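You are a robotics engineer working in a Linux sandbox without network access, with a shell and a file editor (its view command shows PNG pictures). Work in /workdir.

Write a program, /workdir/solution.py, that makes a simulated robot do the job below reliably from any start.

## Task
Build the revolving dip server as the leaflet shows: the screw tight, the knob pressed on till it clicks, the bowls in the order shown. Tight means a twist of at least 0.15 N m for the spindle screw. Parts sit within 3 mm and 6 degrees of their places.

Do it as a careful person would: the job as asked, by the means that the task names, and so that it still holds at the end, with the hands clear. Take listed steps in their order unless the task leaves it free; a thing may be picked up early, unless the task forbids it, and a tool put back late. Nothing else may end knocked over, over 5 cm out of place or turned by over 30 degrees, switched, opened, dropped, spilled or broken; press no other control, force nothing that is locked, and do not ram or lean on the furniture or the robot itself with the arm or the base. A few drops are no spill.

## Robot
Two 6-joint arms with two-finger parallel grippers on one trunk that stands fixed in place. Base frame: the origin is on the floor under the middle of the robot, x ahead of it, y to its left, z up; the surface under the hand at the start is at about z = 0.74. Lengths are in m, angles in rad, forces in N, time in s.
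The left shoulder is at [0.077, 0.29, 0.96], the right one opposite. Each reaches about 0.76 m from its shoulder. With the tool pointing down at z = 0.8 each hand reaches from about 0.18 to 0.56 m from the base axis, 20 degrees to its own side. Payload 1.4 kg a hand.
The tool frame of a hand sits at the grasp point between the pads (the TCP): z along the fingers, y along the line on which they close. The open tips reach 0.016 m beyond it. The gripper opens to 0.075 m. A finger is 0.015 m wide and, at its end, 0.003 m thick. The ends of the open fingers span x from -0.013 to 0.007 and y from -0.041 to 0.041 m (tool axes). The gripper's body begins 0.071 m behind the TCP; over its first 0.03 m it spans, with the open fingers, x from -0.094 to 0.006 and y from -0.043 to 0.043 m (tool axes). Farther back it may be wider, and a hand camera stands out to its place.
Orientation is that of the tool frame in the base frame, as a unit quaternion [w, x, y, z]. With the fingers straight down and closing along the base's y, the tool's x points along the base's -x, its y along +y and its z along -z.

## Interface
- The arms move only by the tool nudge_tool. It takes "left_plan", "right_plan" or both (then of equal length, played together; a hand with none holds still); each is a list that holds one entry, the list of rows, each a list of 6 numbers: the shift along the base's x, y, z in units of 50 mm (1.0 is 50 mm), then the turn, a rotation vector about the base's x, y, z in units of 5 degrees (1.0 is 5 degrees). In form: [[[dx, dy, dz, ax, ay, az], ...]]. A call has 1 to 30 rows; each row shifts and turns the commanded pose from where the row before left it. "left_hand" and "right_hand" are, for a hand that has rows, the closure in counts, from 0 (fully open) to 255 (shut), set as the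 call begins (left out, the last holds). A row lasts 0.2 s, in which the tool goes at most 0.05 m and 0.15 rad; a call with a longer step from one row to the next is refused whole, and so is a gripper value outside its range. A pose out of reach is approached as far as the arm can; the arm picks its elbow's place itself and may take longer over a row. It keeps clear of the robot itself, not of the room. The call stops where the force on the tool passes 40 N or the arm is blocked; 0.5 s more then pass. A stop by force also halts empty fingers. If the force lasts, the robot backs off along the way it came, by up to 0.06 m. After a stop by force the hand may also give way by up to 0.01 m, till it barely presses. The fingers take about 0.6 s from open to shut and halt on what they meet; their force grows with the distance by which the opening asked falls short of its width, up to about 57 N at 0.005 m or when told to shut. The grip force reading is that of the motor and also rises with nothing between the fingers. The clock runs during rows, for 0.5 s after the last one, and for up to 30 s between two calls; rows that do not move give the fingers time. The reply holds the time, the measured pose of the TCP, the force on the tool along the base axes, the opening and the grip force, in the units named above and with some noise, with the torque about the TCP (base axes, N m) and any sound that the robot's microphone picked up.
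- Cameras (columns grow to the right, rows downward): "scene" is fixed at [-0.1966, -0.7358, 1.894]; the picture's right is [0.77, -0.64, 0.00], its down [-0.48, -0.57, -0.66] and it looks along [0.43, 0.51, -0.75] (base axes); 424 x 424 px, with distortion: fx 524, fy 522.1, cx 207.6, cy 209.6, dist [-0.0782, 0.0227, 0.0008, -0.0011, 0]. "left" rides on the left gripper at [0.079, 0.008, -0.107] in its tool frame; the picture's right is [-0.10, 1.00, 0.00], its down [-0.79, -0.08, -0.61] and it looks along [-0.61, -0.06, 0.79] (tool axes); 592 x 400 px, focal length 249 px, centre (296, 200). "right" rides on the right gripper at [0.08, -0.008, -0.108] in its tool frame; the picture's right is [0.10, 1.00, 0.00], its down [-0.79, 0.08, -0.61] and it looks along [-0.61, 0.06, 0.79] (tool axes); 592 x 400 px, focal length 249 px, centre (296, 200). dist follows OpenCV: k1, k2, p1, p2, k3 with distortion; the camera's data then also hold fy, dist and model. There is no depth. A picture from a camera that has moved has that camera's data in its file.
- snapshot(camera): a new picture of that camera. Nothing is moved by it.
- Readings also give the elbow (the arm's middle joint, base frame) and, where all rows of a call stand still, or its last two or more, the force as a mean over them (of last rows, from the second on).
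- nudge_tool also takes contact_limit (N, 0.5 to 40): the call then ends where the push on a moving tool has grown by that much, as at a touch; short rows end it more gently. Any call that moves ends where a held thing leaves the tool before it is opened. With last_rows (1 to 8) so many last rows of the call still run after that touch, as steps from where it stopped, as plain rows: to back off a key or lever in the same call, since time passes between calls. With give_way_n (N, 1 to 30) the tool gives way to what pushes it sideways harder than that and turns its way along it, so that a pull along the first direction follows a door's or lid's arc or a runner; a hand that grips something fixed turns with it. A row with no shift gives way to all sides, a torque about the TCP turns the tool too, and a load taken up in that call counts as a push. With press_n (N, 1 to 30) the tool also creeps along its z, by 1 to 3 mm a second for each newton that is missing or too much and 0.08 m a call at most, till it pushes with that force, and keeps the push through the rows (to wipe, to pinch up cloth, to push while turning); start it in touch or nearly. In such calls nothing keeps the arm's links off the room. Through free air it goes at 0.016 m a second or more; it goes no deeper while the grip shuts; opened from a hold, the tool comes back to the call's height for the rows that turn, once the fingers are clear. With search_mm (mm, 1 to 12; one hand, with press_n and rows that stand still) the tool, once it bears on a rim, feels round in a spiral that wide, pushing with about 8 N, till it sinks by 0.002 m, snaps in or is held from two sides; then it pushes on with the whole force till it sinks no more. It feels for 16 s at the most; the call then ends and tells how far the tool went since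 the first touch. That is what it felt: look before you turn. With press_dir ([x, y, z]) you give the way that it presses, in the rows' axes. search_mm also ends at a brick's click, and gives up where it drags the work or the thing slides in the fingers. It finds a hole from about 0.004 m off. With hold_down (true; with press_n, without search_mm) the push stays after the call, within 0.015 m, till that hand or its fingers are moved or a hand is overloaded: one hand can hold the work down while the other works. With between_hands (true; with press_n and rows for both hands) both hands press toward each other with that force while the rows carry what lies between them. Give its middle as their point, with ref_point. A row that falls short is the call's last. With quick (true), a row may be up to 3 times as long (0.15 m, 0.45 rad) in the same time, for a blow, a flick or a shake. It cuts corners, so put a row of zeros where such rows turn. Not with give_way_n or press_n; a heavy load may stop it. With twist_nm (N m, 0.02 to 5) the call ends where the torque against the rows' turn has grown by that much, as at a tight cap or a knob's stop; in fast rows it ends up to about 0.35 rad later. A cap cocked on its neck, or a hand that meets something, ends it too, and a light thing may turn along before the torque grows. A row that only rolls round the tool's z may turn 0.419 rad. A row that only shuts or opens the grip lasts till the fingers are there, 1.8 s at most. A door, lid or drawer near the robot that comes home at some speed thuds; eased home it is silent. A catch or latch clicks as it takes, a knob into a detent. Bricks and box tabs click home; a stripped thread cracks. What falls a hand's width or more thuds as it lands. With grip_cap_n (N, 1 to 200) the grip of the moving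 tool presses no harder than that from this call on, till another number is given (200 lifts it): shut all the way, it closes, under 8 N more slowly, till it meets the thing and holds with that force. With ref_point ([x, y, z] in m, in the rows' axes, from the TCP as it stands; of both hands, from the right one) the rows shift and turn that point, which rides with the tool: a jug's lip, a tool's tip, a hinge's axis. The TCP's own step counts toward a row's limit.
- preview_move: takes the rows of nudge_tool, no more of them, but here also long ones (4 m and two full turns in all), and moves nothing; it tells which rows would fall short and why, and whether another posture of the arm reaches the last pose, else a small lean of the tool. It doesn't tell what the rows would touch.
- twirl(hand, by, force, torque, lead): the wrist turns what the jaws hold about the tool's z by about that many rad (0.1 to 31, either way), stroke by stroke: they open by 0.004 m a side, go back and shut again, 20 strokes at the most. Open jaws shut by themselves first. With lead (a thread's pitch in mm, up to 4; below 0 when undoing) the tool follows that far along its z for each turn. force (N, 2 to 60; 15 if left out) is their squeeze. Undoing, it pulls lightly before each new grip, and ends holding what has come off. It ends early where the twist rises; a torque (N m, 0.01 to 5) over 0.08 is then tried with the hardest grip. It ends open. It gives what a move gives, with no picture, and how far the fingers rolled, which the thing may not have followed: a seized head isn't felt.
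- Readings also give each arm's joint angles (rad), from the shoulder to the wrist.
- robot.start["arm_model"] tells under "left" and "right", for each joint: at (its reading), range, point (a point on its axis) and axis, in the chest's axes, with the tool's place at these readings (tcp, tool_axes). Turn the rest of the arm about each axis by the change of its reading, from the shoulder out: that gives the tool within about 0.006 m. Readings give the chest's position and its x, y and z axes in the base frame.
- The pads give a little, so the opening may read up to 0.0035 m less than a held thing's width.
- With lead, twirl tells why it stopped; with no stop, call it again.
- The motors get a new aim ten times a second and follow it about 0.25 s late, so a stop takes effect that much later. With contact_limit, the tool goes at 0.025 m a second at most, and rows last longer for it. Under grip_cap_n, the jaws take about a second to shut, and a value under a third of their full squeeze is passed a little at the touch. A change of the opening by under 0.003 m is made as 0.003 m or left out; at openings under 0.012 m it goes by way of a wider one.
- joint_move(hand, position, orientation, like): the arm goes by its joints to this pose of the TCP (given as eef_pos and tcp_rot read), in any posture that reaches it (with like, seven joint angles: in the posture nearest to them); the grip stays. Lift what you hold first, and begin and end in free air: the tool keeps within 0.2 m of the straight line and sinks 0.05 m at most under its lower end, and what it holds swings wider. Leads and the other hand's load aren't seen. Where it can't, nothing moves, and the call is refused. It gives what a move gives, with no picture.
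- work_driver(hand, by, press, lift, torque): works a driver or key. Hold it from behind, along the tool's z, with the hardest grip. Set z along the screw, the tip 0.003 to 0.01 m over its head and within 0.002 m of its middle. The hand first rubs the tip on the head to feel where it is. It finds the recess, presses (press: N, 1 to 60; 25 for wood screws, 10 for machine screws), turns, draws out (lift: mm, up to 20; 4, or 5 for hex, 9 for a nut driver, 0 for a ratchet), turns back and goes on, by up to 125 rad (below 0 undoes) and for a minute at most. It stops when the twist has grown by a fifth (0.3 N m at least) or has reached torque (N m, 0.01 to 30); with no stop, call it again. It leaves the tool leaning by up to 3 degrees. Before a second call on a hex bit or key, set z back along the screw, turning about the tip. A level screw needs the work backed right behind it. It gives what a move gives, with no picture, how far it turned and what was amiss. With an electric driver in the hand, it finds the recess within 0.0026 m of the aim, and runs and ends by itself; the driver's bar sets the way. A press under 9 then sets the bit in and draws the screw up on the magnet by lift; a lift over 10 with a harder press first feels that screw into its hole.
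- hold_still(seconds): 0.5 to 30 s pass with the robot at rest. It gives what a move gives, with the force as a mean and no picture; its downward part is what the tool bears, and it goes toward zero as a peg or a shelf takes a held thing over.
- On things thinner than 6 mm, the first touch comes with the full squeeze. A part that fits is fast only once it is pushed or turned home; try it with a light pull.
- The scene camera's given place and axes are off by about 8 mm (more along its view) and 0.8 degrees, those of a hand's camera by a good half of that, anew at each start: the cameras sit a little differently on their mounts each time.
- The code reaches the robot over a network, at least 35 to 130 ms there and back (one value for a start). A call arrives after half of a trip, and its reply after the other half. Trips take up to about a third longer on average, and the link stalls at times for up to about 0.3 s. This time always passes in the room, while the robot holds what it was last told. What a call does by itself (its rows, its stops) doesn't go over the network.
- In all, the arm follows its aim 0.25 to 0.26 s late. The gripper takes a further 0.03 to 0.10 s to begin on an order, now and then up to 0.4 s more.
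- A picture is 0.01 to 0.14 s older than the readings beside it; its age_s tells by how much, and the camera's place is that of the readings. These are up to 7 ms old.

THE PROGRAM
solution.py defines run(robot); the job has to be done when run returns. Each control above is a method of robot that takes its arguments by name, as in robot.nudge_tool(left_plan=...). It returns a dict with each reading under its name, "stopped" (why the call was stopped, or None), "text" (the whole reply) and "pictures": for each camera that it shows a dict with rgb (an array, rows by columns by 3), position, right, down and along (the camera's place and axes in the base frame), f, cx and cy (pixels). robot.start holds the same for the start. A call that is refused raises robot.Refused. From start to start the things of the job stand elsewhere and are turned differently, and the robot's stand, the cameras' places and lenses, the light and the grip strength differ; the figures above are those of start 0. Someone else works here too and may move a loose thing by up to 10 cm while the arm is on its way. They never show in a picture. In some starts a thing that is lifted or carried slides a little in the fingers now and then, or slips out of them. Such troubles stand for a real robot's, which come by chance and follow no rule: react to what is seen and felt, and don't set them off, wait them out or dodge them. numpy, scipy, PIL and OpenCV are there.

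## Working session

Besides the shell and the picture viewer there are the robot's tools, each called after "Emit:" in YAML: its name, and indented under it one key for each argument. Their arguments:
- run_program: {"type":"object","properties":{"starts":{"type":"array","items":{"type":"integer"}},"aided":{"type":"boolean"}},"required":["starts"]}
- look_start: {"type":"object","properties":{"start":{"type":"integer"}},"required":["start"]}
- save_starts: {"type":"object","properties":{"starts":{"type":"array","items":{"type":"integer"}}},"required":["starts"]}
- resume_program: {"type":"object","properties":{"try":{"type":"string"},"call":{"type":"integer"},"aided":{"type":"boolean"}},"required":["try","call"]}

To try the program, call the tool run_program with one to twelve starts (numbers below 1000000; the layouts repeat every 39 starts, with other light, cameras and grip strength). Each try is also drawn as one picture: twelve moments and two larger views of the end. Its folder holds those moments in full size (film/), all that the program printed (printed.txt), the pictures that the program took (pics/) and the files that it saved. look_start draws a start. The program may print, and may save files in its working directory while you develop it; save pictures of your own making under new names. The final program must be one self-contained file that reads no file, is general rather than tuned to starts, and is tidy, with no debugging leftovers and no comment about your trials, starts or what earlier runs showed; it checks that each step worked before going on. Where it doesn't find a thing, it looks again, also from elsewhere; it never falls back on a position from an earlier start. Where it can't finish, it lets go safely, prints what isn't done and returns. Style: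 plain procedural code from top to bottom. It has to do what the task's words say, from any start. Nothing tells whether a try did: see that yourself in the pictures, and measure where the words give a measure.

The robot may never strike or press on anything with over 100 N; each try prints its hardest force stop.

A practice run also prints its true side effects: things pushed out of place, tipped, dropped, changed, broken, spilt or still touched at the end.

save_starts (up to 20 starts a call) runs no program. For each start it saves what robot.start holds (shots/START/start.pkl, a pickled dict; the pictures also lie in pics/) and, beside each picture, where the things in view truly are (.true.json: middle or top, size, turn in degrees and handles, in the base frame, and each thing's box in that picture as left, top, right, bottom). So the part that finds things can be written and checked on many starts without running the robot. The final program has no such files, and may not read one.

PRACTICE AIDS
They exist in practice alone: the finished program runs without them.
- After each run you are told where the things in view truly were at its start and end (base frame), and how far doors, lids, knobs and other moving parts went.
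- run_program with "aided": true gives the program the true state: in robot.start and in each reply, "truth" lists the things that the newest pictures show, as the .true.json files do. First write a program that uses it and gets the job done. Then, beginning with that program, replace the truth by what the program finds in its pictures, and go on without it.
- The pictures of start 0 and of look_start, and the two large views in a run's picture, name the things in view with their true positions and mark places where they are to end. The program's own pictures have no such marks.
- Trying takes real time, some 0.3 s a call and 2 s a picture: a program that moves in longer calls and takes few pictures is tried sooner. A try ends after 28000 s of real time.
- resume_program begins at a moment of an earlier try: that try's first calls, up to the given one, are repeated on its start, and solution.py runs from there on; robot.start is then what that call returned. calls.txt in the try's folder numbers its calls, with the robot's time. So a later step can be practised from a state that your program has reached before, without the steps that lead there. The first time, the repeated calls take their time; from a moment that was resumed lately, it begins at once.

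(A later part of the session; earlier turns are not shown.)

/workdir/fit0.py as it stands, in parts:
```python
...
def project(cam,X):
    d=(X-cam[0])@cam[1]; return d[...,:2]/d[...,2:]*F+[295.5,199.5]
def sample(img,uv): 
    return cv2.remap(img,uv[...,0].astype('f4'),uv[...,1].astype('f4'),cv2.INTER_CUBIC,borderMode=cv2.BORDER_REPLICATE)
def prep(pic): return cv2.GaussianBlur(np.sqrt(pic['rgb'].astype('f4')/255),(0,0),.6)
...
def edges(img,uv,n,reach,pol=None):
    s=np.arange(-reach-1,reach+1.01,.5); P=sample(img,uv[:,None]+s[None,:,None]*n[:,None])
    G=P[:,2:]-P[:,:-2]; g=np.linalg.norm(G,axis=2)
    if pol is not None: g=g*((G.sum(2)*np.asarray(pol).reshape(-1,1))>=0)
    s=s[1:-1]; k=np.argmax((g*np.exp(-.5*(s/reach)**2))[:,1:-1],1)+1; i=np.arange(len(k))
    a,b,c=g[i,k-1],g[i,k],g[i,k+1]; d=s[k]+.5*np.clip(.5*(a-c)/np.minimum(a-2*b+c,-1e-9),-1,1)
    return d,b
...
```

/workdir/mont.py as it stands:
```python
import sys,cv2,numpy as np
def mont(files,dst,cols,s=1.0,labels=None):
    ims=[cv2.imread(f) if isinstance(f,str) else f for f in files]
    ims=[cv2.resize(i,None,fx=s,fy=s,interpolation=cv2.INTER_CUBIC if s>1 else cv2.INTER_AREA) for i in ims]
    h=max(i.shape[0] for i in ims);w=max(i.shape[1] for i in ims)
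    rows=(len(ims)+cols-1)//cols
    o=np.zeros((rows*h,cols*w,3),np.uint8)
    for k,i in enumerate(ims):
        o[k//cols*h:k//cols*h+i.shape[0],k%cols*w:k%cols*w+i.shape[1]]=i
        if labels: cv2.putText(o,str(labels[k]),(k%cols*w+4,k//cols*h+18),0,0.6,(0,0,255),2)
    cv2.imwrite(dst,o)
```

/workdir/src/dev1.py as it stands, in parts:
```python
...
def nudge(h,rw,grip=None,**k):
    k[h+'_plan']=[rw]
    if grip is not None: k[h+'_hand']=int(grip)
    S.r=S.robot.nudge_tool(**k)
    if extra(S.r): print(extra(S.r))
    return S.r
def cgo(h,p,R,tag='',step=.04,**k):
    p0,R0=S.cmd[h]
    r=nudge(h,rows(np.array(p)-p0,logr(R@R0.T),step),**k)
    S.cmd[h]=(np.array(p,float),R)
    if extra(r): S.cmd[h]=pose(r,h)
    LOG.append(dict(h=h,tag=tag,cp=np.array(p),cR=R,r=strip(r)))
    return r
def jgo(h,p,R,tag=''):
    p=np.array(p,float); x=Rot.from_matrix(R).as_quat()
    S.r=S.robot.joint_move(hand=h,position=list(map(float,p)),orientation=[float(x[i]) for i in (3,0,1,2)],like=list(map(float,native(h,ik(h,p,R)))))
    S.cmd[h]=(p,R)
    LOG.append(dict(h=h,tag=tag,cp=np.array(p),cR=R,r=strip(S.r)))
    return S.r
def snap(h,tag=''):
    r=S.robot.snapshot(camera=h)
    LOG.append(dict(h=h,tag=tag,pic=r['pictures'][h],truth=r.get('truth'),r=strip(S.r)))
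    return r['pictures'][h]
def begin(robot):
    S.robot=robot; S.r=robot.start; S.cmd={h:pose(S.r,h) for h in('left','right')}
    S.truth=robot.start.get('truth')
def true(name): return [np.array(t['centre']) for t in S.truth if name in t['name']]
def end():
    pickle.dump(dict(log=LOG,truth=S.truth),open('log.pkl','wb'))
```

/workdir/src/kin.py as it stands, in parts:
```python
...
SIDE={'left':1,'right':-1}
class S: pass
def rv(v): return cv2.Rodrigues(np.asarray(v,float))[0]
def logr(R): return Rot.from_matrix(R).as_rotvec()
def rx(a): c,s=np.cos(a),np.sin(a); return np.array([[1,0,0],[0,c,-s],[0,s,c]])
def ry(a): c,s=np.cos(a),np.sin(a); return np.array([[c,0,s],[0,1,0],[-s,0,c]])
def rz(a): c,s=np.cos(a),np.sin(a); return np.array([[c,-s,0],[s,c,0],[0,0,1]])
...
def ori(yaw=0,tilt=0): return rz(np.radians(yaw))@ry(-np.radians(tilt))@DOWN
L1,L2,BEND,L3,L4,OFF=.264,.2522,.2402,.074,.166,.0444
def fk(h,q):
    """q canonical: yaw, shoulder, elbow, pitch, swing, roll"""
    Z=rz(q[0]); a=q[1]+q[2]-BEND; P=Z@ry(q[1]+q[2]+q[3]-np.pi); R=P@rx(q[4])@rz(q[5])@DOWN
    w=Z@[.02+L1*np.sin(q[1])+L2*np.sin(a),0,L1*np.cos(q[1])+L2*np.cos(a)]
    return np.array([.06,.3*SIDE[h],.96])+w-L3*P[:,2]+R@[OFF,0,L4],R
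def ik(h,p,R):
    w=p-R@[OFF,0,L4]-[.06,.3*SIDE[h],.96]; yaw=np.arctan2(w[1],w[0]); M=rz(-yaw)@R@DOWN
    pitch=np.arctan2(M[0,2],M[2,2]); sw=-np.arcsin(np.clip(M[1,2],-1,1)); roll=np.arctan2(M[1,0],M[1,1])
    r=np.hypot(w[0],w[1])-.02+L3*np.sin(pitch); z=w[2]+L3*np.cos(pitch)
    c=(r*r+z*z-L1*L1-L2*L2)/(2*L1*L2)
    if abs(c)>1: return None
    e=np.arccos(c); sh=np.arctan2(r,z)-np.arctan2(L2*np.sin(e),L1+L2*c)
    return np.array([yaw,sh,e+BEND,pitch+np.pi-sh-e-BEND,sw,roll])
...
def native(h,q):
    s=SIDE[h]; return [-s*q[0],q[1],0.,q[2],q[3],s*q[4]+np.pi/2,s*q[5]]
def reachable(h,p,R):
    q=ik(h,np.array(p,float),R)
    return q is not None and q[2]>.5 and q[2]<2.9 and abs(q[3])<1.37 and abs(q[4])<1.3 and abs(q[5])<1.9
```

View /workdir/v/a.png

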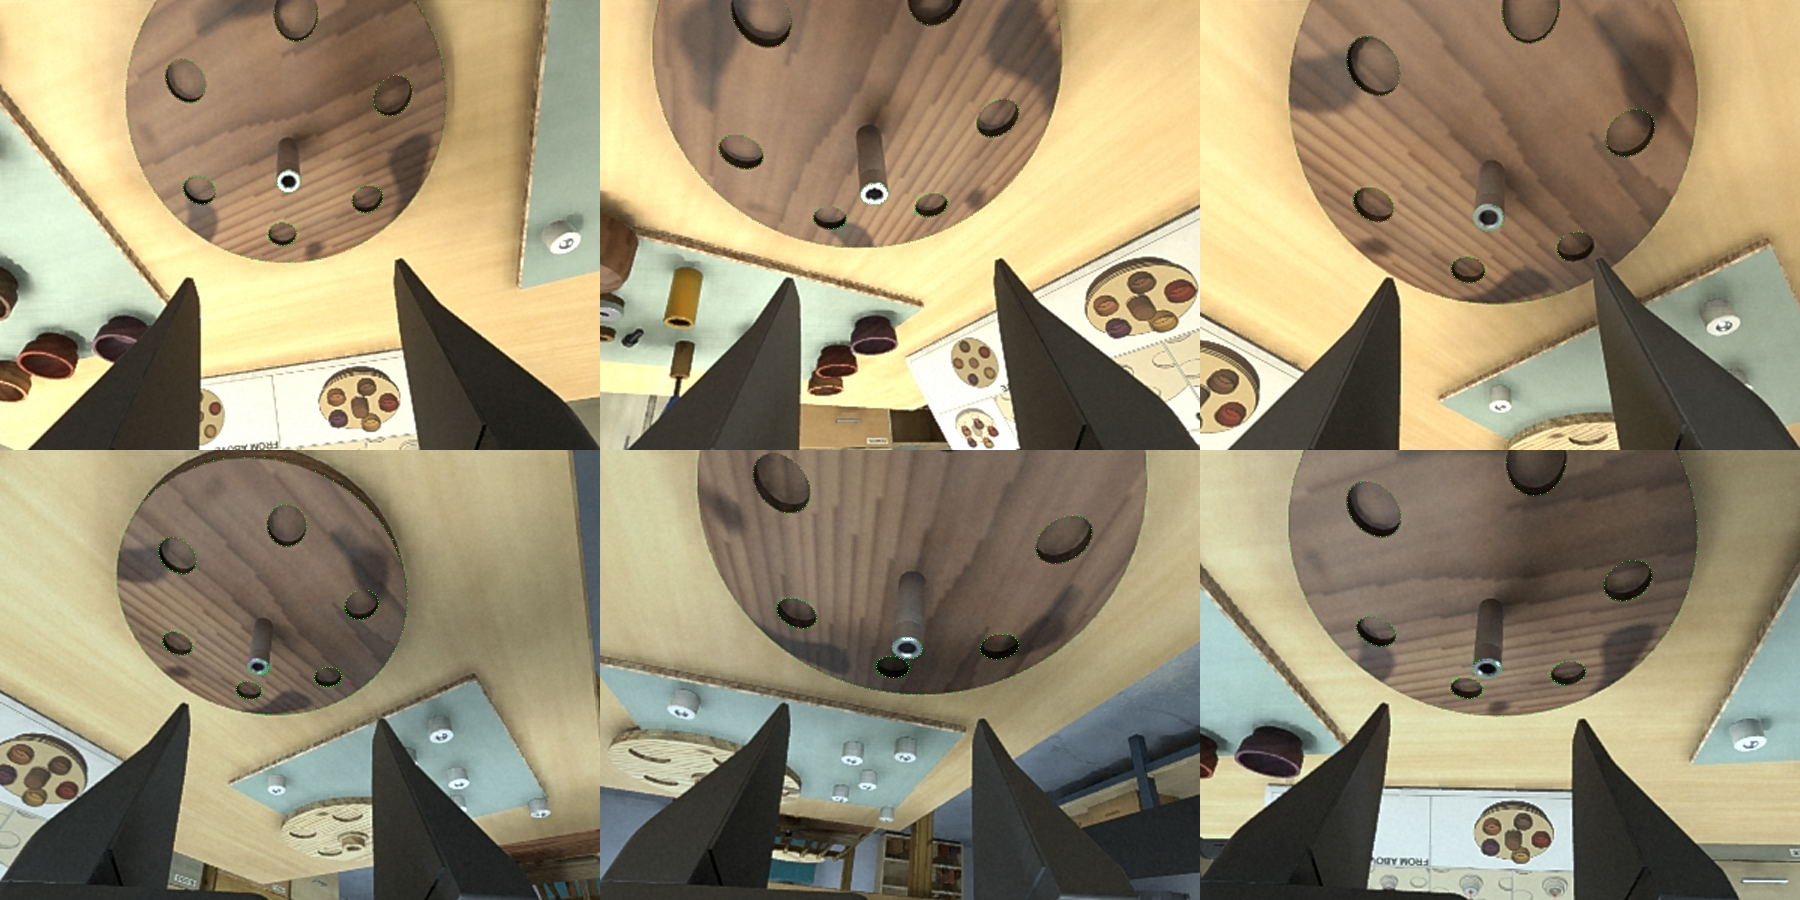

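```bash
cd /workdir; cat > err.py <<'E'
exec(open('src/kin.py').read())
import sys
from scipy.optimize import least_squares
np.set_printoptions(precision=1,suppress=True,linewidth=170)
MOUNT={'left':(np.array([.0794,.0084,-.1083]),rv([-.4955,-.5483,1.6015])),'right':(np.array([.0796,-.0076,-.1074]),rv([-.533,-.4847,1.4155]))}
def axes(h,q):
    Z=rz(q[0]); a=q[1]+q[2]-BEND; P=Z@ry(q[1]+q[2]+q[3]-np.pi); R=P@rx(q[4])@rz(q[5])
    o=np.array([.06,.3*SIDE[h],.96]); p1=o+Z@[.02,0,0]; p2=p1+Z@[L1*np.sin(q[1]),0,L1*np.cos(q[1])]; p3=p2+Z@[L2*np.sin(a),0,L2*np.cos(a)]; p4=p3-L3*P[:,2]
    return [o,p1,p2,p3,p4,p4],[Z[:,2],Z[:,1],Z[:,1],Z[:,1],P[:,0],R[:,2]],p4-.06*R[:,2]
def grav(h,q):
    P,A,c=axes(h,q); ms=[(1,(P[1]+P[2])/2,1.2),(2,(P[2]+P[3])/2,1.),(3,P[4],.5),(5,c,1.)]
    return np.array([sum(np.dot(np.cross(x-P[j],[0,0,-9.81*m]),A[j]) for k,x,m in ms if k>=j) for j in range(6)])
for run in sys.argv[1:]:
  D=pickle.load(open(f'runs_{run}.pkl','rb'))
  for h in SIDE:
    L=[l for l in D if l['h']==h and l['res']<.3]; m=MOUNT[h]
    for l in L:
        R=l['read'][1]@m[1].T; l['q']=ik(h,l['read'][0]-R@m[0],R); l['g']=grav(h,l['q'])
    def res(x,mode):
        out=[]
        for l in L:
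            q=l['q']+x[:6]*1e-3
            if mode>0: q=q+np.r_[0,x[12:16],0]*1e-3*l['g']
            if mode>1: q=q+x[16:22]*1e-3*(l['q']-[0,.6,1.3,1,0,0])
            p,R=fk(h,q); c=p+R@(m[0]+x[6:9]*1e-3); C=R@rv(x[9:12]*1e-3)@m[1]
            T=np.array([0,0,.2]); T=C@T
            out.append(np.r_[(c+T-l['cam'][0]-l['cam'][1]@[0,0,.2])*1e3,logr(C@l['cam'][1].T)*1e3/4])
        return np.array(out)
    print(run,h,len(L),'raw',np.sqrt((res(np.zeros(22),0)**2).mean(0)))
    for mode in range(3):
        r=least_squares(lambda x:np.r_[res(x,mode).ravel(),x[:6]/100,x[6:9]/10,x[9:12]/10,x[12:]/100],np.zeros(22),loss='soft_l1')
        print(mode,'rms',np.sqrt((res(r.x,mode)**2).mean(0)),'x',r.x[:6],r.x[6:12],r.x[12:16],r.x[16:])
    if run==sys.argv[1] and h=='left':
        for l,e in zip(L,res(r.x,2)): print(l['tag'],l['q'],e)
E
python3 err.py 006_start0 006_start9
```

```text
006_start0 left 21 raw [11.6 11.5  6.4  9.   7.7  7.1]
0 rms [1.1 1.6 1.7 1.3 1.  1.3] x [-12.2 -33.   62.9 -80.9 -16.3 -15.4] [  7.5  -0.3 -11.   -6.    4.1   0.2] [0. 0. 0. 0.] [0. 0. 0. 0. 0. 0.]
1 rms [1.1 1.3 0.6 1.9 0.6 1.1] x [-10.3 -78.3  82.3 -64.3 -17.1 -16.6] [ 8.8 -0.8 -5.4 -4.5 -0.4  0.3] [ 4.3 -5.6 19.7 36.9] [0. 0. 0. 0. 0. 0.]
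2 rms [0.8 0.8 0.6 0.8 0.8 0.9] x [ 13.3 -69.3 117.1 -71.  -18.2 -22.3] [ 9.2 -1.3 -5.9 -8.3  0.5  0.4] [  2.7  -9.9  24.6 -20. ] [ 34.3 -14.1 -24.5 -14.9 -17.3   4.9]
base [-0.5  0.5  1.6  1.1 -0.1  1.2] [ 0.5  0.2 -1.4  1.7  1.5  0.4]
base [-0.6  0.5  1.5  1.1  0.1  0.5] [-0.5 -0.2 -0.1  0.9 -0.7 -1.4]
base [-0.6  0.7  1.4  1.   0.   0.4] [-1.   0.1  0.5  1.3  0.6 -0.6]
base [-0.5  0.3  2.1  0.5 -0.5 -1. ] [-1.5 -0.7 -0.4 -0.4 -0.7 -0.7]
base [-0.6  0.1  2.3  0.2 -0.  -0.1] [-1.  -0.2 -0.7  0.   0.7  0.3]
base [-0.7  0.5  1.5  1.1  0.2  1.7] [-0.2 -1.4  0.1 -0.1  0.2 -1.1]
near [-0.7  0.5  1.5  1.2  0.2  1.7] [ 0.1 -0.9  0.1 -0.3  0.2 -0.9]
near [-0.7  0.5  1.5  1.2  0.2  1.7] [-0.2 -1.3 -0.1  0.1  0.4 -1. ]
near [-0.7  0.5  1.5  1.1  0.2  1.7] [ 1.2  0.2  0.3 -0.   0.2  0.2]
near [-0.7  0.5  1.5  1.2  0.2  1.7] [ 1.4  0.5  0.1 -0.4 -0.1  0.1]
base [-0.9  0.4  1.8  0.8  0.5  1.4] [-1.1 -1.6  1.9 -1.9 -0.7 -2.3]
base [-0.8  0.4  1.8  0.9  0.2  1.1] [ 0.4  1.   0.4 -0.9 -1.  -0.7]
base [-0.7  0.4  1.7  0.9 -0.1 -0.4] [-0.2  1.   0.2 -0.4 -1.4 -1.6]
base [-0.7  0.5  1.8  0.8  0.2  1.2] [-0.1  0.7  0.5  0.3 -0.4  0.2]
base [-0.6  0.5  1.7  1.   0.1  1.7] [ 0.2  0.1 -0.3  0.7  1.3  1.1]
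base [-0.6  0.4  1.7  1.  -0.1  1.6] [ 0.5  0.4 -0.4  0.3  1.5  0.7]
base [-0.8 -0.   2.4  0.3  0.1  0.2] [ 0.  -0.6  0.1 -0.8  0.3 -0.7]
near [-0.8 -0.   2.4  0.2  0.1  0.2] [ 1.2  0.7  0.  -0.8  0.4  0.5]
near [-0.8 -0.   2.3  0.2  0.1  0.2] [ 1.   0.5 -0.1 -0.8  0.7  0.3]
near [-0.8 -0.   2.4  0.3  0.1  0.2] [ 1.1  0.8 -0.1 -1.   0.7  0.4]
near [-0.7 -0.1  2.4  0.3  0.1  0.2] [ 1.3  0.9 -0.2 -0.9  0.8  0.4]
006_start0 right 20 raw [ 9.7 15.4 11.7 17.2  6.3  6.8]
0 rms [1.6 1.3 1.  0.5 0.7 0.8] x [-16.4  47.5 -48.6  61.7 -35.3  -6.3] [-1.6 -3.7 -0.9 -8.2  4.   0.5] [0. 0. 0. 0.] [0. 0. 0. 0. 0. 0.]
1 rms [1.  0.9 0.5 0.7 0.6 0.8] x [-17.3  81.2   0.3  58.1 -35.4  -5. ] [-1.3 -3.7 -0.6 -5.4  5.8  0.5] [ -3.3 -10.   13.8 -31.4] [0. 0. 0. 0. 0. 0.]
2 rms [0.6 0.6 0.6 0.5 0.4 0.7] x [  7.8  97.9 -54.8  62.6 -35.   -5.2] [-1.8 -3.8 -1.6 -6.2  4.8  0.5] [-4.9  0.6 -3.9 61.7] [-30.2  29.4  15.6  -3.   43.3   0.2]
006_start9 left 22 raw [ 0.7  5.8  4.6  3.3 11.1 15.1]
0 rms [1.4 1.2 1.2 0.4 0.6 0.6] x [-16.8 -33.8  53.4 -59.5  12.2 -53.8] [  0.6  -0.3   7.  -10.5   4.9   0.5] [0. 0. 0. 0.] [0. 0. 0. 0. 0. 0.]
1 rms [0.9 1.2 0.3 0.7 0.5 0.7] x [-16.7 -70.1  68.3 -49.   13.3 -53.6] [ 1.7 -0.6 10.6 -9.3  2.   0.6] [ 3.1 -4.3 11.3 17.3] [0. 0. 0. 0. 0. 0.]
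2 rms [0.7 1.1 0.5 0.5 0.5 0.6] x [-13.7 -37.7  86.6 -56.9  12.5 -56.2] [ 1.3 -1.4  8.1 -9.5  2.2  0.7] [ 0.1 -5.9 -1.5 -9.2] [  2.6 -15.7 -30.5 -27.6 -12.2   1.9]
006_start9 right 22 raw [4.6 3.6 1.  1.3 3.4 8.8]
0 rms [0.8 1.  0.4 0.2 0.3 0.5] x [  1.7  -5.8  13.7 -12.9  -0.5  34.9] [ 3.8  3.2 -1.9 -1.4  4.5 -0.7] [0. 0. 0. 0.] [0. 0. 0. 0. 0. 0.]
1 rms [0.8 1.  0.3 0.2 0.3 0.5] x [  1.6 -15.4  22.6 -12.6  -0.2  35.2] [ 3.7  3.1 -1.2 -1.3  2.8 -0.7] [ 0.7 -1.6  4.   9.8] [0. 0. 0. 0. 0. 0.]
2 rms [0.8 1.  0.3 0.2 0.3 0.5] x [ 15.4 -11.4  24.4  -9.7  -0.   35.2] [ 4.2  3.2 -2.2 -1.2  3.3 -0.7] [ 0.7 -2.7 -0.9 -4.9] [-18.9   1.2   2.3  -1.6  -8.2  -1.3]
```

```bash
cd /workdir
cat src/kin.py src/dev1.py > solution.py; cat >> solution.py <<'E'
def view(h,b,d,yaw,tilt,tag,zmin=.80):
    R=ori(yaw,tilt); look=R@[-.35,0,.93]; p=np.array(b)-look*d-R@[.079,0,-.107]
    if not reachable(h,p,R): print('no',tag); return
    up=lambda p:np.r_[p[:2],max(p[2],.9)]
    p0,R0=S.cmd[h]
    jgo(h,up(p0),R0); jgo(h,up(p),R); cgo(h,p,R); nudge(h,[[0]*6]); snap(h,tag)
def run(robot):
    begin(robot)
    for h in SIDE:
        jgo(h,[.28,.35*SIDE[h],.95],ori())
    view('left',true('top')[0],.15,20,0,'top'); view('left',true('top')[0],.15,20,25,'top')
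    view('left',[.377,.235,.76],.16,-20,0,'glide'); view('left',[.377,.235,.76],.17,-20,25,'glide')
    jgo('left',[.28,.35,.95],ori())
    h='right'
    view(h,[.324,-.148,.77],.17,60,0,'knob'); view(h,[.324,-.148,.77],.19,20,25,'knob')
    view(h,[.329,-.225,.754],.17,90,0,'screw'); view(h,[.255,-.21,.76],.17,90,0,'washer');view(h,[.255,-.21,.76],.18,70,25,'washer')
    view(h,[.33,-.29,.82],.17,-60,0,'key');view(h,[.33,-.29,.82],.19,-60,25,'key')
    view(h,[.423,-.115,.77],.16,30,0,'bowl')
    view(h,[.364,.056,.79],.155,50,25,'spindle')
    view(h,[.30,.02,.74],.25,50,0,'f')
    for g in (85,170,215,255):
        nudge(h,[[0]*6]*5,g); snap(h,'f%d'%g); print(g,S.r[h+'_grip_width'],S.r[h+'_finger_force'])
    end()
E
```

```text
(no output)
```

Emit:
run_program:
  starts: [0]
  aided: true

```text
start 0: the program ran to its end; ended at 66 s after 81 calls; force stops 0; side effects: none; picture: runs/007_start0/film.png
truly, at the start (base frame, m): server base middle [0.364, 0.056, 0.772], turned 4.0 degrees; ball glide middle [0.228, 0.426, 0.759], turned 77.0 degrees; ball glide middle [0.268, 0.425, 0.759], turned -164.0 degrees; ball glide middle [0.246, 0.36, 0.759], turned -26.0 degrees; ball glide middle [0.377, 0.235, 0.759], turned -50.0 degrees; ball glide middle [0.331, 0.236, 0.759], turned 145.0 degrees; ball glide middle [0.522, 0.255, 0.759], turned 159.0 degrees; spindle bush middle [0.231, -0.152, 0.772], turned -57.0 degrees; server top middle [0.444, 0.44, 0.765], turned 163.0 degrees; stepped washer middle [0.255, -0.21, 0.759], turned -90.0 degrees; walnut dip bowl middle [0.415, -0.298, 0.764], turned 118.0 degrees; cherry dip bowl middle [0.536, -0.359, 0.764], turned 16.0 degrees; purpleheart dip bowl middle [0.505, -0.155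, 0.764], turned -90.0 degrees; oak dip bowl middle [0.423, -0.115, 0.764], turned -136.0 degrees; padauk dip bowl middle [0.505, -0.245, 0.764], turned -90.0 degrees; spindle screw middle [0.329, -0.225, 0.754], turned -161.0 degrees
truly, at the end (base frame, m): server base middle [0.364, 0.056, 0.772], turned 4.0 degrees; ball glide middle [0.228, 0.426, 0.759], turned 77.0 degrees; ball glide middle [0.268, 0.425, 0.759], turned -164.0 degrees; ball glide middle [0.246, 0.36, 0.759], turned -26.0 degrees; ball glide middle [0.377, 0.235, 0.759], turned -50.0 degrees; ball glide middle [0.331, 0.236, 0.759], turned 145.0 degrees; ball glide middle [0.522, 0.255, 0.759], turned 159.0 degrees; spindle bush middle [0.231, -0.152, 0.772], turned -57.0 degrees; server top middle [0.444, 0.44, 0.765], turned 163.0 degrees; stepped washer middle [0.255, -0.21, 0.759], turned -90.0 degrees; walnut dip bowl middle [0.415, -0.298, 0.764], turned 118.0 degrees; cherry dip bowl middle [0.536, -0.359, 0.764], turned 16.0 degrees; purpleheart dip bowl middle [0.505, -0.155, 0.764], turned -90.0 degrees; oak dip bowl middle [0.423, -0.115, 0.764], turned -136.0 degrees; padauk dip bowl middle [0.505, -0.245, 0.764], turned -90.0 degrees; spindle screw middle [0.329, -0.225, 0.754], turned -161.0 degrees
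85 0.0499 0.1
170 0.0251 0.1
215 0.0121 0.0
255 0.0 43.3
```

```bash
cd /workdir; cat > t.py <<'E'
import pickle,cv2,numpy as np
from mont import mont
L=[l for l in pickle.load(open('runs/007_start0/log.pkl','rb'))['log'] if 'pic' in l]
print([l['tag'] for l in L])
mont([l['pic']['rgb'][:210,150:450,::-1][::-1,::-1].copy() for l in L[:12]],'v/a.png',3,2.0,[l['tag'] for l in L])
E
python3 t.py
```

```text
['top', 'top', 'glide', 'glide', 'knob', 'knob', 'screw', 'washer', 'washer', 'key', 'key', 'bowl', 'spindle', 'f', 'f85', 'f170', 'f215', 'f255']
```

View /workdir/v/a.png

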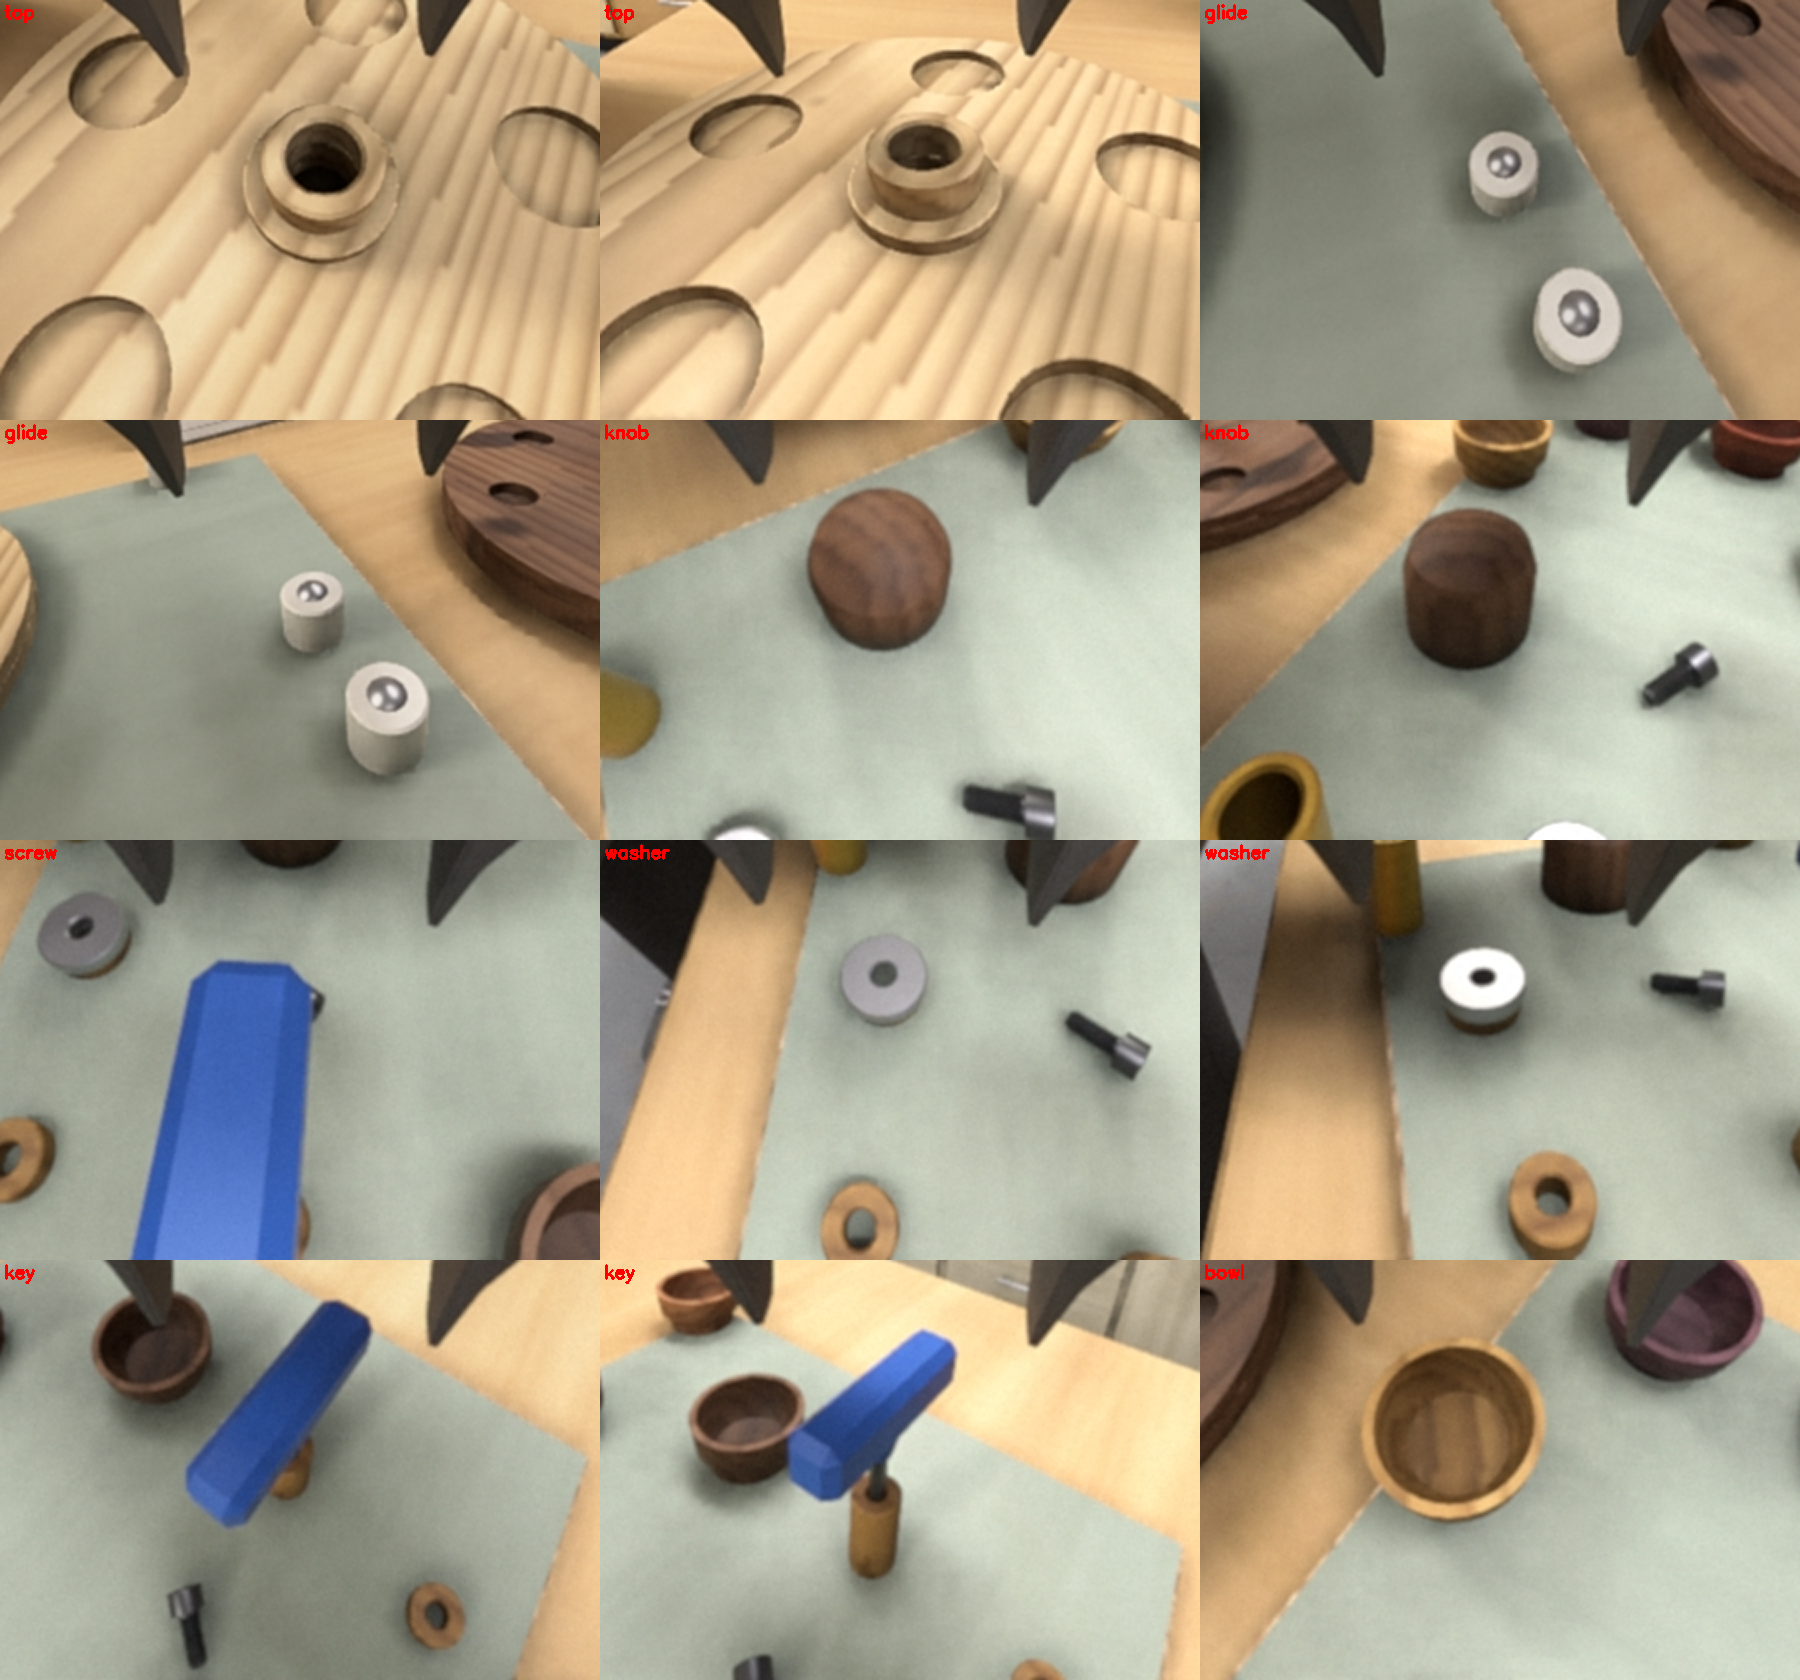

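```bash
cd /workdir; cat > t.py <<'E'
import pickle,cv2,numpy as np
from mont import mont
L=[l for l in pickle.load(open('runs/007_start0/log.pkl','rb'))['log'] if 'pic' in l]
g=lambda a:(255*(a/255.)**.6).astype(np.uint8)
mont([g(l['pic']['rgb'][140:310,150:450,::-1]) for l in (L[13],L[15],L[16],L[17])],'v/a.png',2,2.6)
E
python3 t.py
```

```text
(no output)
```

View /workdir/v/a.png

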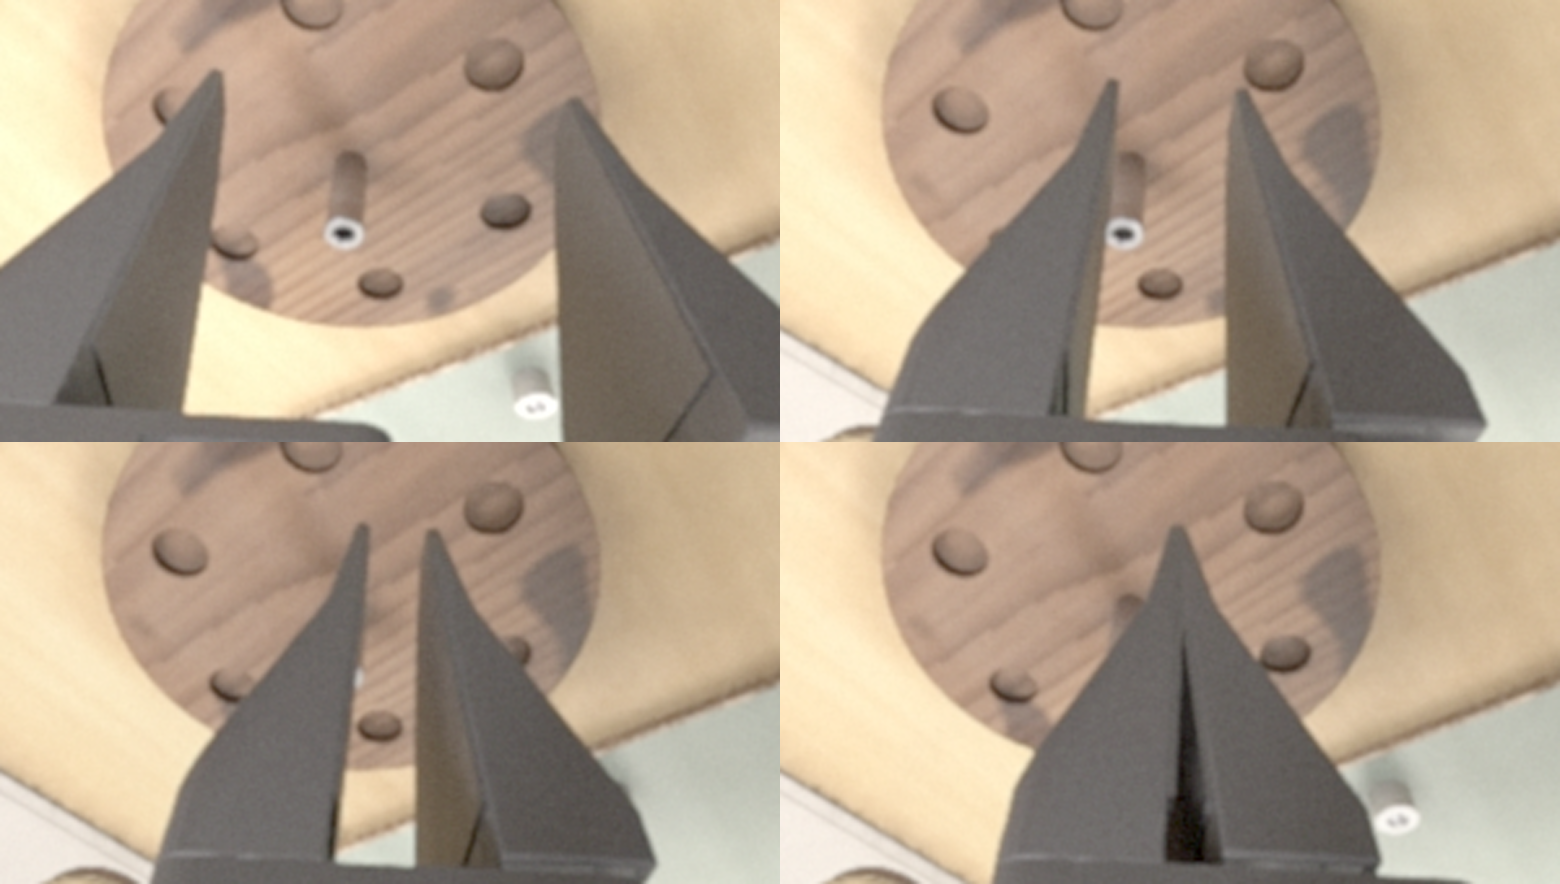

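```bash
cd /workdir; cat > fing.py <<'E'
from fit0 import *
from mont import mont
np.set_printoptions(precision=2,suppress=True,linewidth=170)
MOUNT={'left':(np.array([.0794,.0084,-.1083]),rv([-.4955,-.5483,1.6015])),'right':(np.array([.0796,-.0076,-.1074]),rv([-.533,-.4847,1.4155]))}
def back(uv,ax,val,m=MOUNT['right']):
    d=m[1]@np.r_[(np.array(uv)-[295.5,199.5])/F,1]; o=m[0]+[-.001,-.003,0]; return o+d*(val-o[ax])/d[ax]
print([back(u,1,-.0375)*1e3 for u in [(234.5,166.9),(235.8,178.5),(220.4,298.5)]],[back(u,1,.0375)*1e3 for u in [(369,177.7),(363.8,191.9),(367.3,309)]])
print([back(u,0,.005)*1e3 for u in [(232,167),(213.5,195.8),(150,243),(372,178),(396,209),(450,257)]])
for h in SIDE:
  T=[]
  for s in range(39):
    p=pickle.load(open(f'shots/{s}/start.pkl','rb'))['pictures'][h]
    T.append(p['rgb'][145:225,195:405,::-1])
  mont(T[:20],f'v/{h}.png',4,2)
E
python3 fing.py
```

```text
[array([  5.68, -37.5 ,  12.38]), array([ -2.97, -37.5 ,  13.92]), array([-42.73, -37.5 , -37.75])] [array([ 7.52, 37.5 ,  9.92]), array([-2.86, 37.5 , 10.65]), array([-38.77,  37.5 , -41.48])]
[array([  5.  , -39.07,  13.17]), array([  5.  , -42.23, -13.96]), array([  5.  , -57.31, -44.87]), array([ 5.  , 40.97, 14.02]), array([  5.  ,  46.31, -13.28]), array([  5.  ,  59.39, -42.01])]
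```

View /workdir/v/left.png

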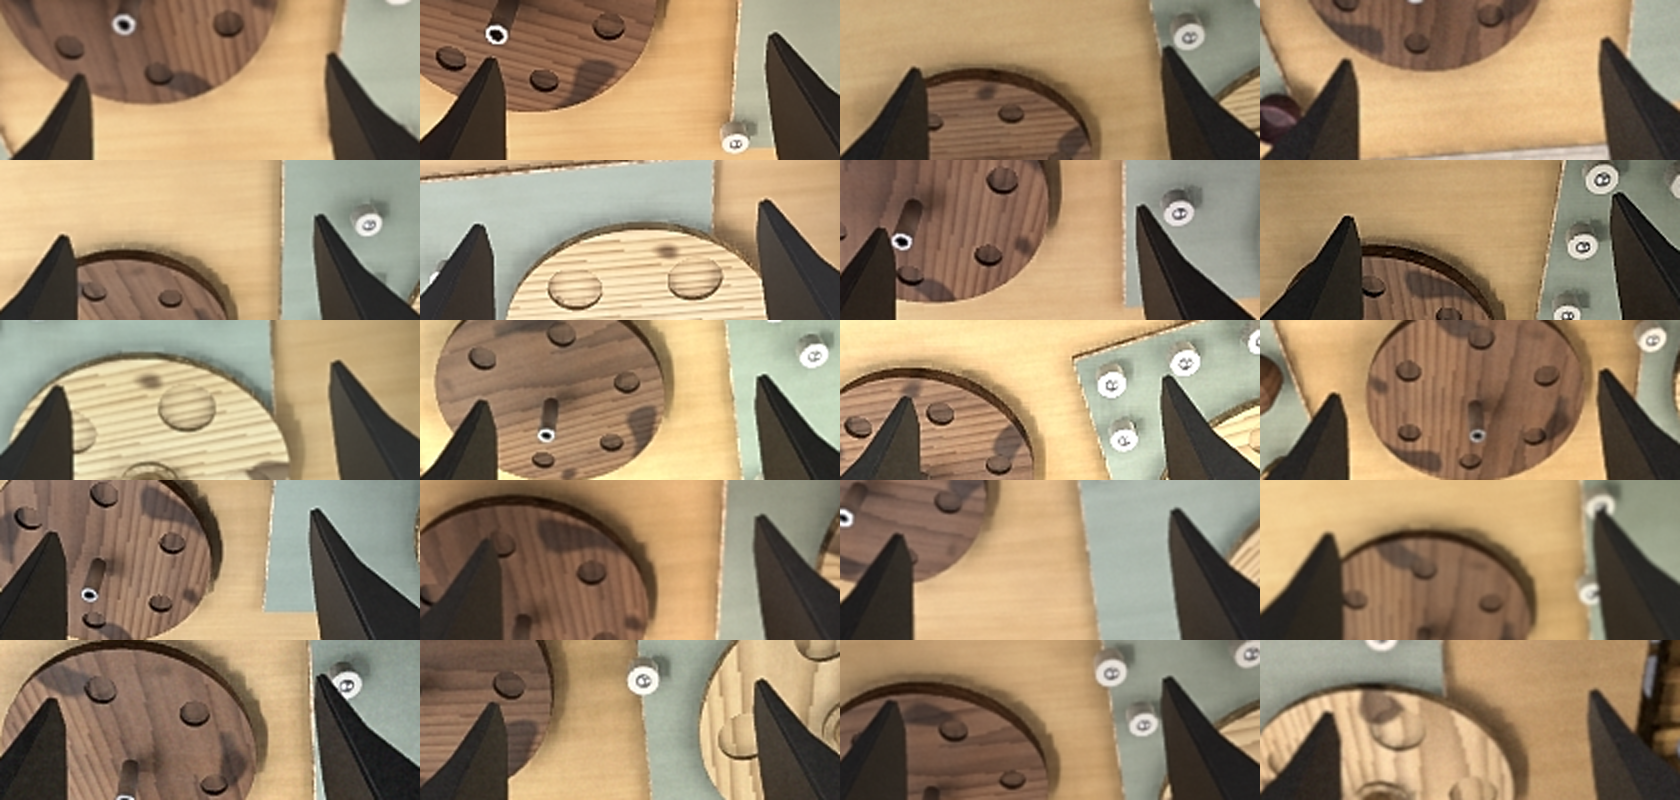

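```bash
cd /workdir; cat > fing.py <<'E'
from fit0 import *
from mont import mont
np.set_printoptions(precision=2,suppress=True,linewidth=170)
MOUNT={'left':(np.array([.0794,.0084,-.1083]),rv([-.4955,-.5483,1.6015])),'right':(np.array([.0796,-.0076,-.1074]),rv([-.533,-.4847,1.4155]))}
V=np.array([[-40,0,-40],[-4,0,13],[5,0,14],[5,2.5,14],[5,7,-13.5],[5,21,-44.]])
N=[22,5,2,14,14]
def outline(V,w):
    X=[];T=[];sg=[]
    for s in(-1,1):
        P=(V+[0,w*500,0])*[1,s,1]*1e-3
        for a,b,n in zip(P,P[1:],N):
            t=(np.arange(n)+.5)/n; X.append(a+t[:,None]*(b-a)); T.append(np.tile((b-a)/np.linalg.norm(b-a),(n,1))); sg+= [s]*n
    return np.vstack(X),np.vstack(T),np.array(sg)
def cam(h,x): return MOUNT[h][0]+x[:3]*1e-3,rv(x[3:6]*1e-3)@MOUNT[h][1]
def nrm(c,X,T,sg):
    uv=project(c,X); t=project(c,X+1e-4*T)-uv; n=np.c_[t[:,1],-t[:,0]]*sg[:,None]; return uv,n/np.linalg.norm(n,axis=1)[:,None]
views=[]
for s in range(39):
    for h in SIDE: views.append(dict(h=h,pics=[(prep(pickle.load(open(f'shots/{s}/start.pkl','rb'))['pictures'][h]),.075)],x=np.zeros(6)))
L=[l for l in pickle.load(open('runs/007_start0/log.pkl','rb'))['log'] if 'pic' in l]
views[1]['pics']+=[(prep(l['pic']),l['r']['right_grip_width']) for l in L[13:15]]
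for v in views:
    img=v['pics'][0][0]; g=np.log(img.sum(2)+.1); gx=cv2.GaussianBlur(cv2.Sobel(g,-1,1,0),(0,0),1.5);gy=cv2.GaussianBlur(cv2.Sobel(g,-1,0,1),(0,0),1.5)
    X,T,sg=outline(V,.075); uv,n=nrm(cam(v['h'],np.zeros(6)),X,T,sg)
    d=np.stack(np.meshgrid(*[np.arange(-9,9.1,1.)]*3),-1).reshape(-1,3); w=project(cam(v['h'],np.zeros(6)),X[None]-d[:,None]*1e-3)
    sc=np.clip(sample(gx,w)*n[:,0]+sample(gy,w)*n[:,1],-1,1.).sum(1); v['x'][:3]=d[sc.argmax()]
free=[(0,0),(1,0),(1,2),(2,0),(2,2),(3,1),(4,1),(4,2),(5,1),(5,0),(4,0)]
def shape(y):
    W=V.copy()
    for (i,j),d in zip(free,y): W[i,j]+=d
    W[3,[0,2]]=W[2,[0,2]]; return W
for it,reach in enumerate((5,4,3,2,2,2,2)):
    A=[];B=[];RES=[]
    for v in views:
        obs=[]
        for img,w in v['pics']:
            X,T,sg=outline(V,w); uv,n=nrm(cam(v['h'],v['x']),X,T,sg); d,st=edges(img,uv,n,reach,np.ones(len(uv))); obs.append((w,uv+d[:,None]*n,n,np.clip(st/.1,0,1)))
        def f(x):
            W=shape(x[6:]); return np.concatenate([np.sum((project(cam(v['h'],x),outline(W,w)[0])-Tg)*n,1)*k/.4 for w,Tg,n,k in obs]+[x[:3]/2.5,x[3:6]/5])
        for k in range(2):
            x0=np.r_[v['x'],np.zeros(len(free))]; r0=f(x0); Jm=np.array([(f(x0+e*.01)-r0)/.01 for e in np.eye(len(x0))]).T
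            w=1/np.sqrt(1+(r0/(reach/2))**2); w[-6:]=1; Jm*=w[:,None]; r=r0*w
            dx=np.linalg.lstsq(Jm[:,:6],-r,rcond=None)[0]; v['x']+=dx; r=r+Jm[:,:6]@dx
        Q=np.linalg.qr(Jm[:,:6])[0]; A.append(Jm[:,6:]-Q@(Q.T@Jm[:,6:])); B.append(r); v['G']=np.linalg.lstsq(Jm[:,:6],Jm[:,6:],rcond=None)[0]; RES.append(np.median(abs(r0))*.4); v['r']=r0[:114]*.4
    y=np.linalg.lstsq(np.vstack(A+[np.eye(len(free))*1.]),-np.concatenate(B+[np.zeros(len(free))]),rcond=None)[0]; V=shape(y)
    for v in views: v['x']-=v['G']@y
    print(it,np.median(RES),np.max(RES),V.ravel())
for h in SIDE:
    x=np.array([v['x'] for v in views if v['h']==h]); print(h,x.mean(0),x.std(0),x[0],x[9]); print(np.median([v['r'] for v in views if v['h']==h],0))
E
python3 fing.py
```

```text
0 0.5640534856761669 0.87832107542974 [-44.34   0.   -40.    -6.23   0.    15.     5.93   0.    14.5    5.93   2.33  14.5    7.69   6.19 -14.33   9.35  16.66 -44.  ]
1 0.1562773245048711 0.31632478127039454 [-44.36   0.   -40.    -6.82   0.    15.16   5.89   0.    14.85   5.89   2.48  14.85   8.11   6.   -14.74   9.68  16.49 -44.  ]
2 0.1311827526334459 0.2904957557034242 [-44.26   0.   -40.    -7.11   0.    15.01   5.84   0.    14.94   5.84   2.52  14.94   8.21   5.95 -14.86   9.75  16.43 -44.  ]
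3 0.12090521092477907 0.26985726289475326 [-44.18   0.   -40.    -7.28   0.    14.9    5.84   0.    14.94   5.84   2.53  14.94   8.23   5.95 -14.89   9.7   16.49 -44.  ]
4 0.11937926204638835 0.2604118630264471 [-44.14   0.   -40.    -7.4    0.    14.82   5.82   0.    14.97   5.82   2.54  14.97   8.25   5.93 -14.94   9.7   16.48 -44.  ]
5 0.1177344193578444 0.26001340436352427 [-44.12   0.   -40.    -7.48   0.    14.77   5.81   0.    14.98   5.81   2.54  14.98   8.27   5.92 -14.97   9.73  16.45 -44.  ]
6 0.12142082466136091 0.27116628365989365 [-44.11   0.   -40.    -7.53   0.    14.72   5.81   0.    14.99   5.81   2.54  14.99   8.28   5.92 -14.99   9.74  16.43 -44.  ]
left [ 0.   -0.7   0.55 -5.42  0.06  1.05] [3.34 2.67 4.55 4.16 4.81 2.07] [ 7.61 -0.96 -6.74 -2.98  7.32  1.55] [  0.19  -1.3    7.16 -10.44   4.81   4.56]
[ 0.09 -0.02  0.    0.01  0.01  0.02  0.01 -0.04 -0.08 -0.11 -0.14 -0.11 -0.15 -0.11 -0.14 -0.16 -0.17  0.01  0.2   0.34  0.55  0.77  0.45 -0.13 -0.14 -0.16 -0.06  0.18
 -0.3  -0.13 -0.2  -0.18 -0.11 -0.09 -0.08 -0.06 -0.06 -0.01  0.04  0.03  0.07  0.09 -0.04 -0.03  0.   -0.01 -0.02  0.02  0.01  0.    0.02 -0.    0.03  0.05  0.   -0.01
 -0.    0.    0.14  0.35  0.34  0.25  0.19  0.13  0.13  0.07  0.01 -0.05 -0.08 -0.15 -0.2  -0.26 -0.37 -0.34 -0.19 -0.03  0.11  0.29  0.48  0.17 -0.16 -0.05 -0.08  0.14
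  0.69  0.09  0.19  0.08  0.07  0.06  0.04  0.02  0.03  0.02  0.   -0.02 -0.01 -0.01 -0.02 -0.09 -0.05  0.05  0.02  0.04  0.02  0.02  0.01  0.02  0.   -0.    0.01 -0.04
 -0.02 -0.02]
right [ 0.   -0.19 -0.53  4.04 -0.05 -0.47] [3.83 2.49 4.35 5.04 4.67 3.29] [-1.33 -2.36  3.02  4.92  0.42  5.2 ] [ 3.65  3.04 -2.86 -4.62  1.04  0.23]
[ 0.    0.13  0.29  0.31  0.24  0.21  0.14  0.08  0.01  0.02 -0.1  -0.14 -0.22 -0.24 -0.29 -0.38 -0.27 -0.17 -0.03  0.15  0.32  0.47  0.24 -0.04 -0.07 -0.09  0.17  0.56
  0.07  0.24  0.11  0.05  0.08  0.06  0.06  0.06  0.03  0.01 -0.01 -0.01 -0.01 -0.04 -0.08 -0.03  0.06  0.03  0.07  0.03  0.03  0.02 -0.   -0.   -0.03 -0.02 -0.01 -0.03
  0.    0.03 -0.01 -0.    0.03 -0.02 -0.03 -0.08 -0.08 -0.07 -0.04 -0.01 -0.08 -0.13 -0.26 -0.18 -0.23 -0.18 -0.02  0.13  0.38  0.6   0.79  0.41 -0.08 -0.09 -0.08  0.
  0.16 -0.27 -0.15 -0.13 -0.12 -0.1  -0.09 -0.05 -0.03 -0.03 -0.01  0.01  0.01  0.03  0.08 -0.02 -0.06  0.01 -0.02 -0.05 -0.03 -0.02 -0.01 -0.01 -0.02  0.03  0.04 -0.05
  0.03  0.01]
```

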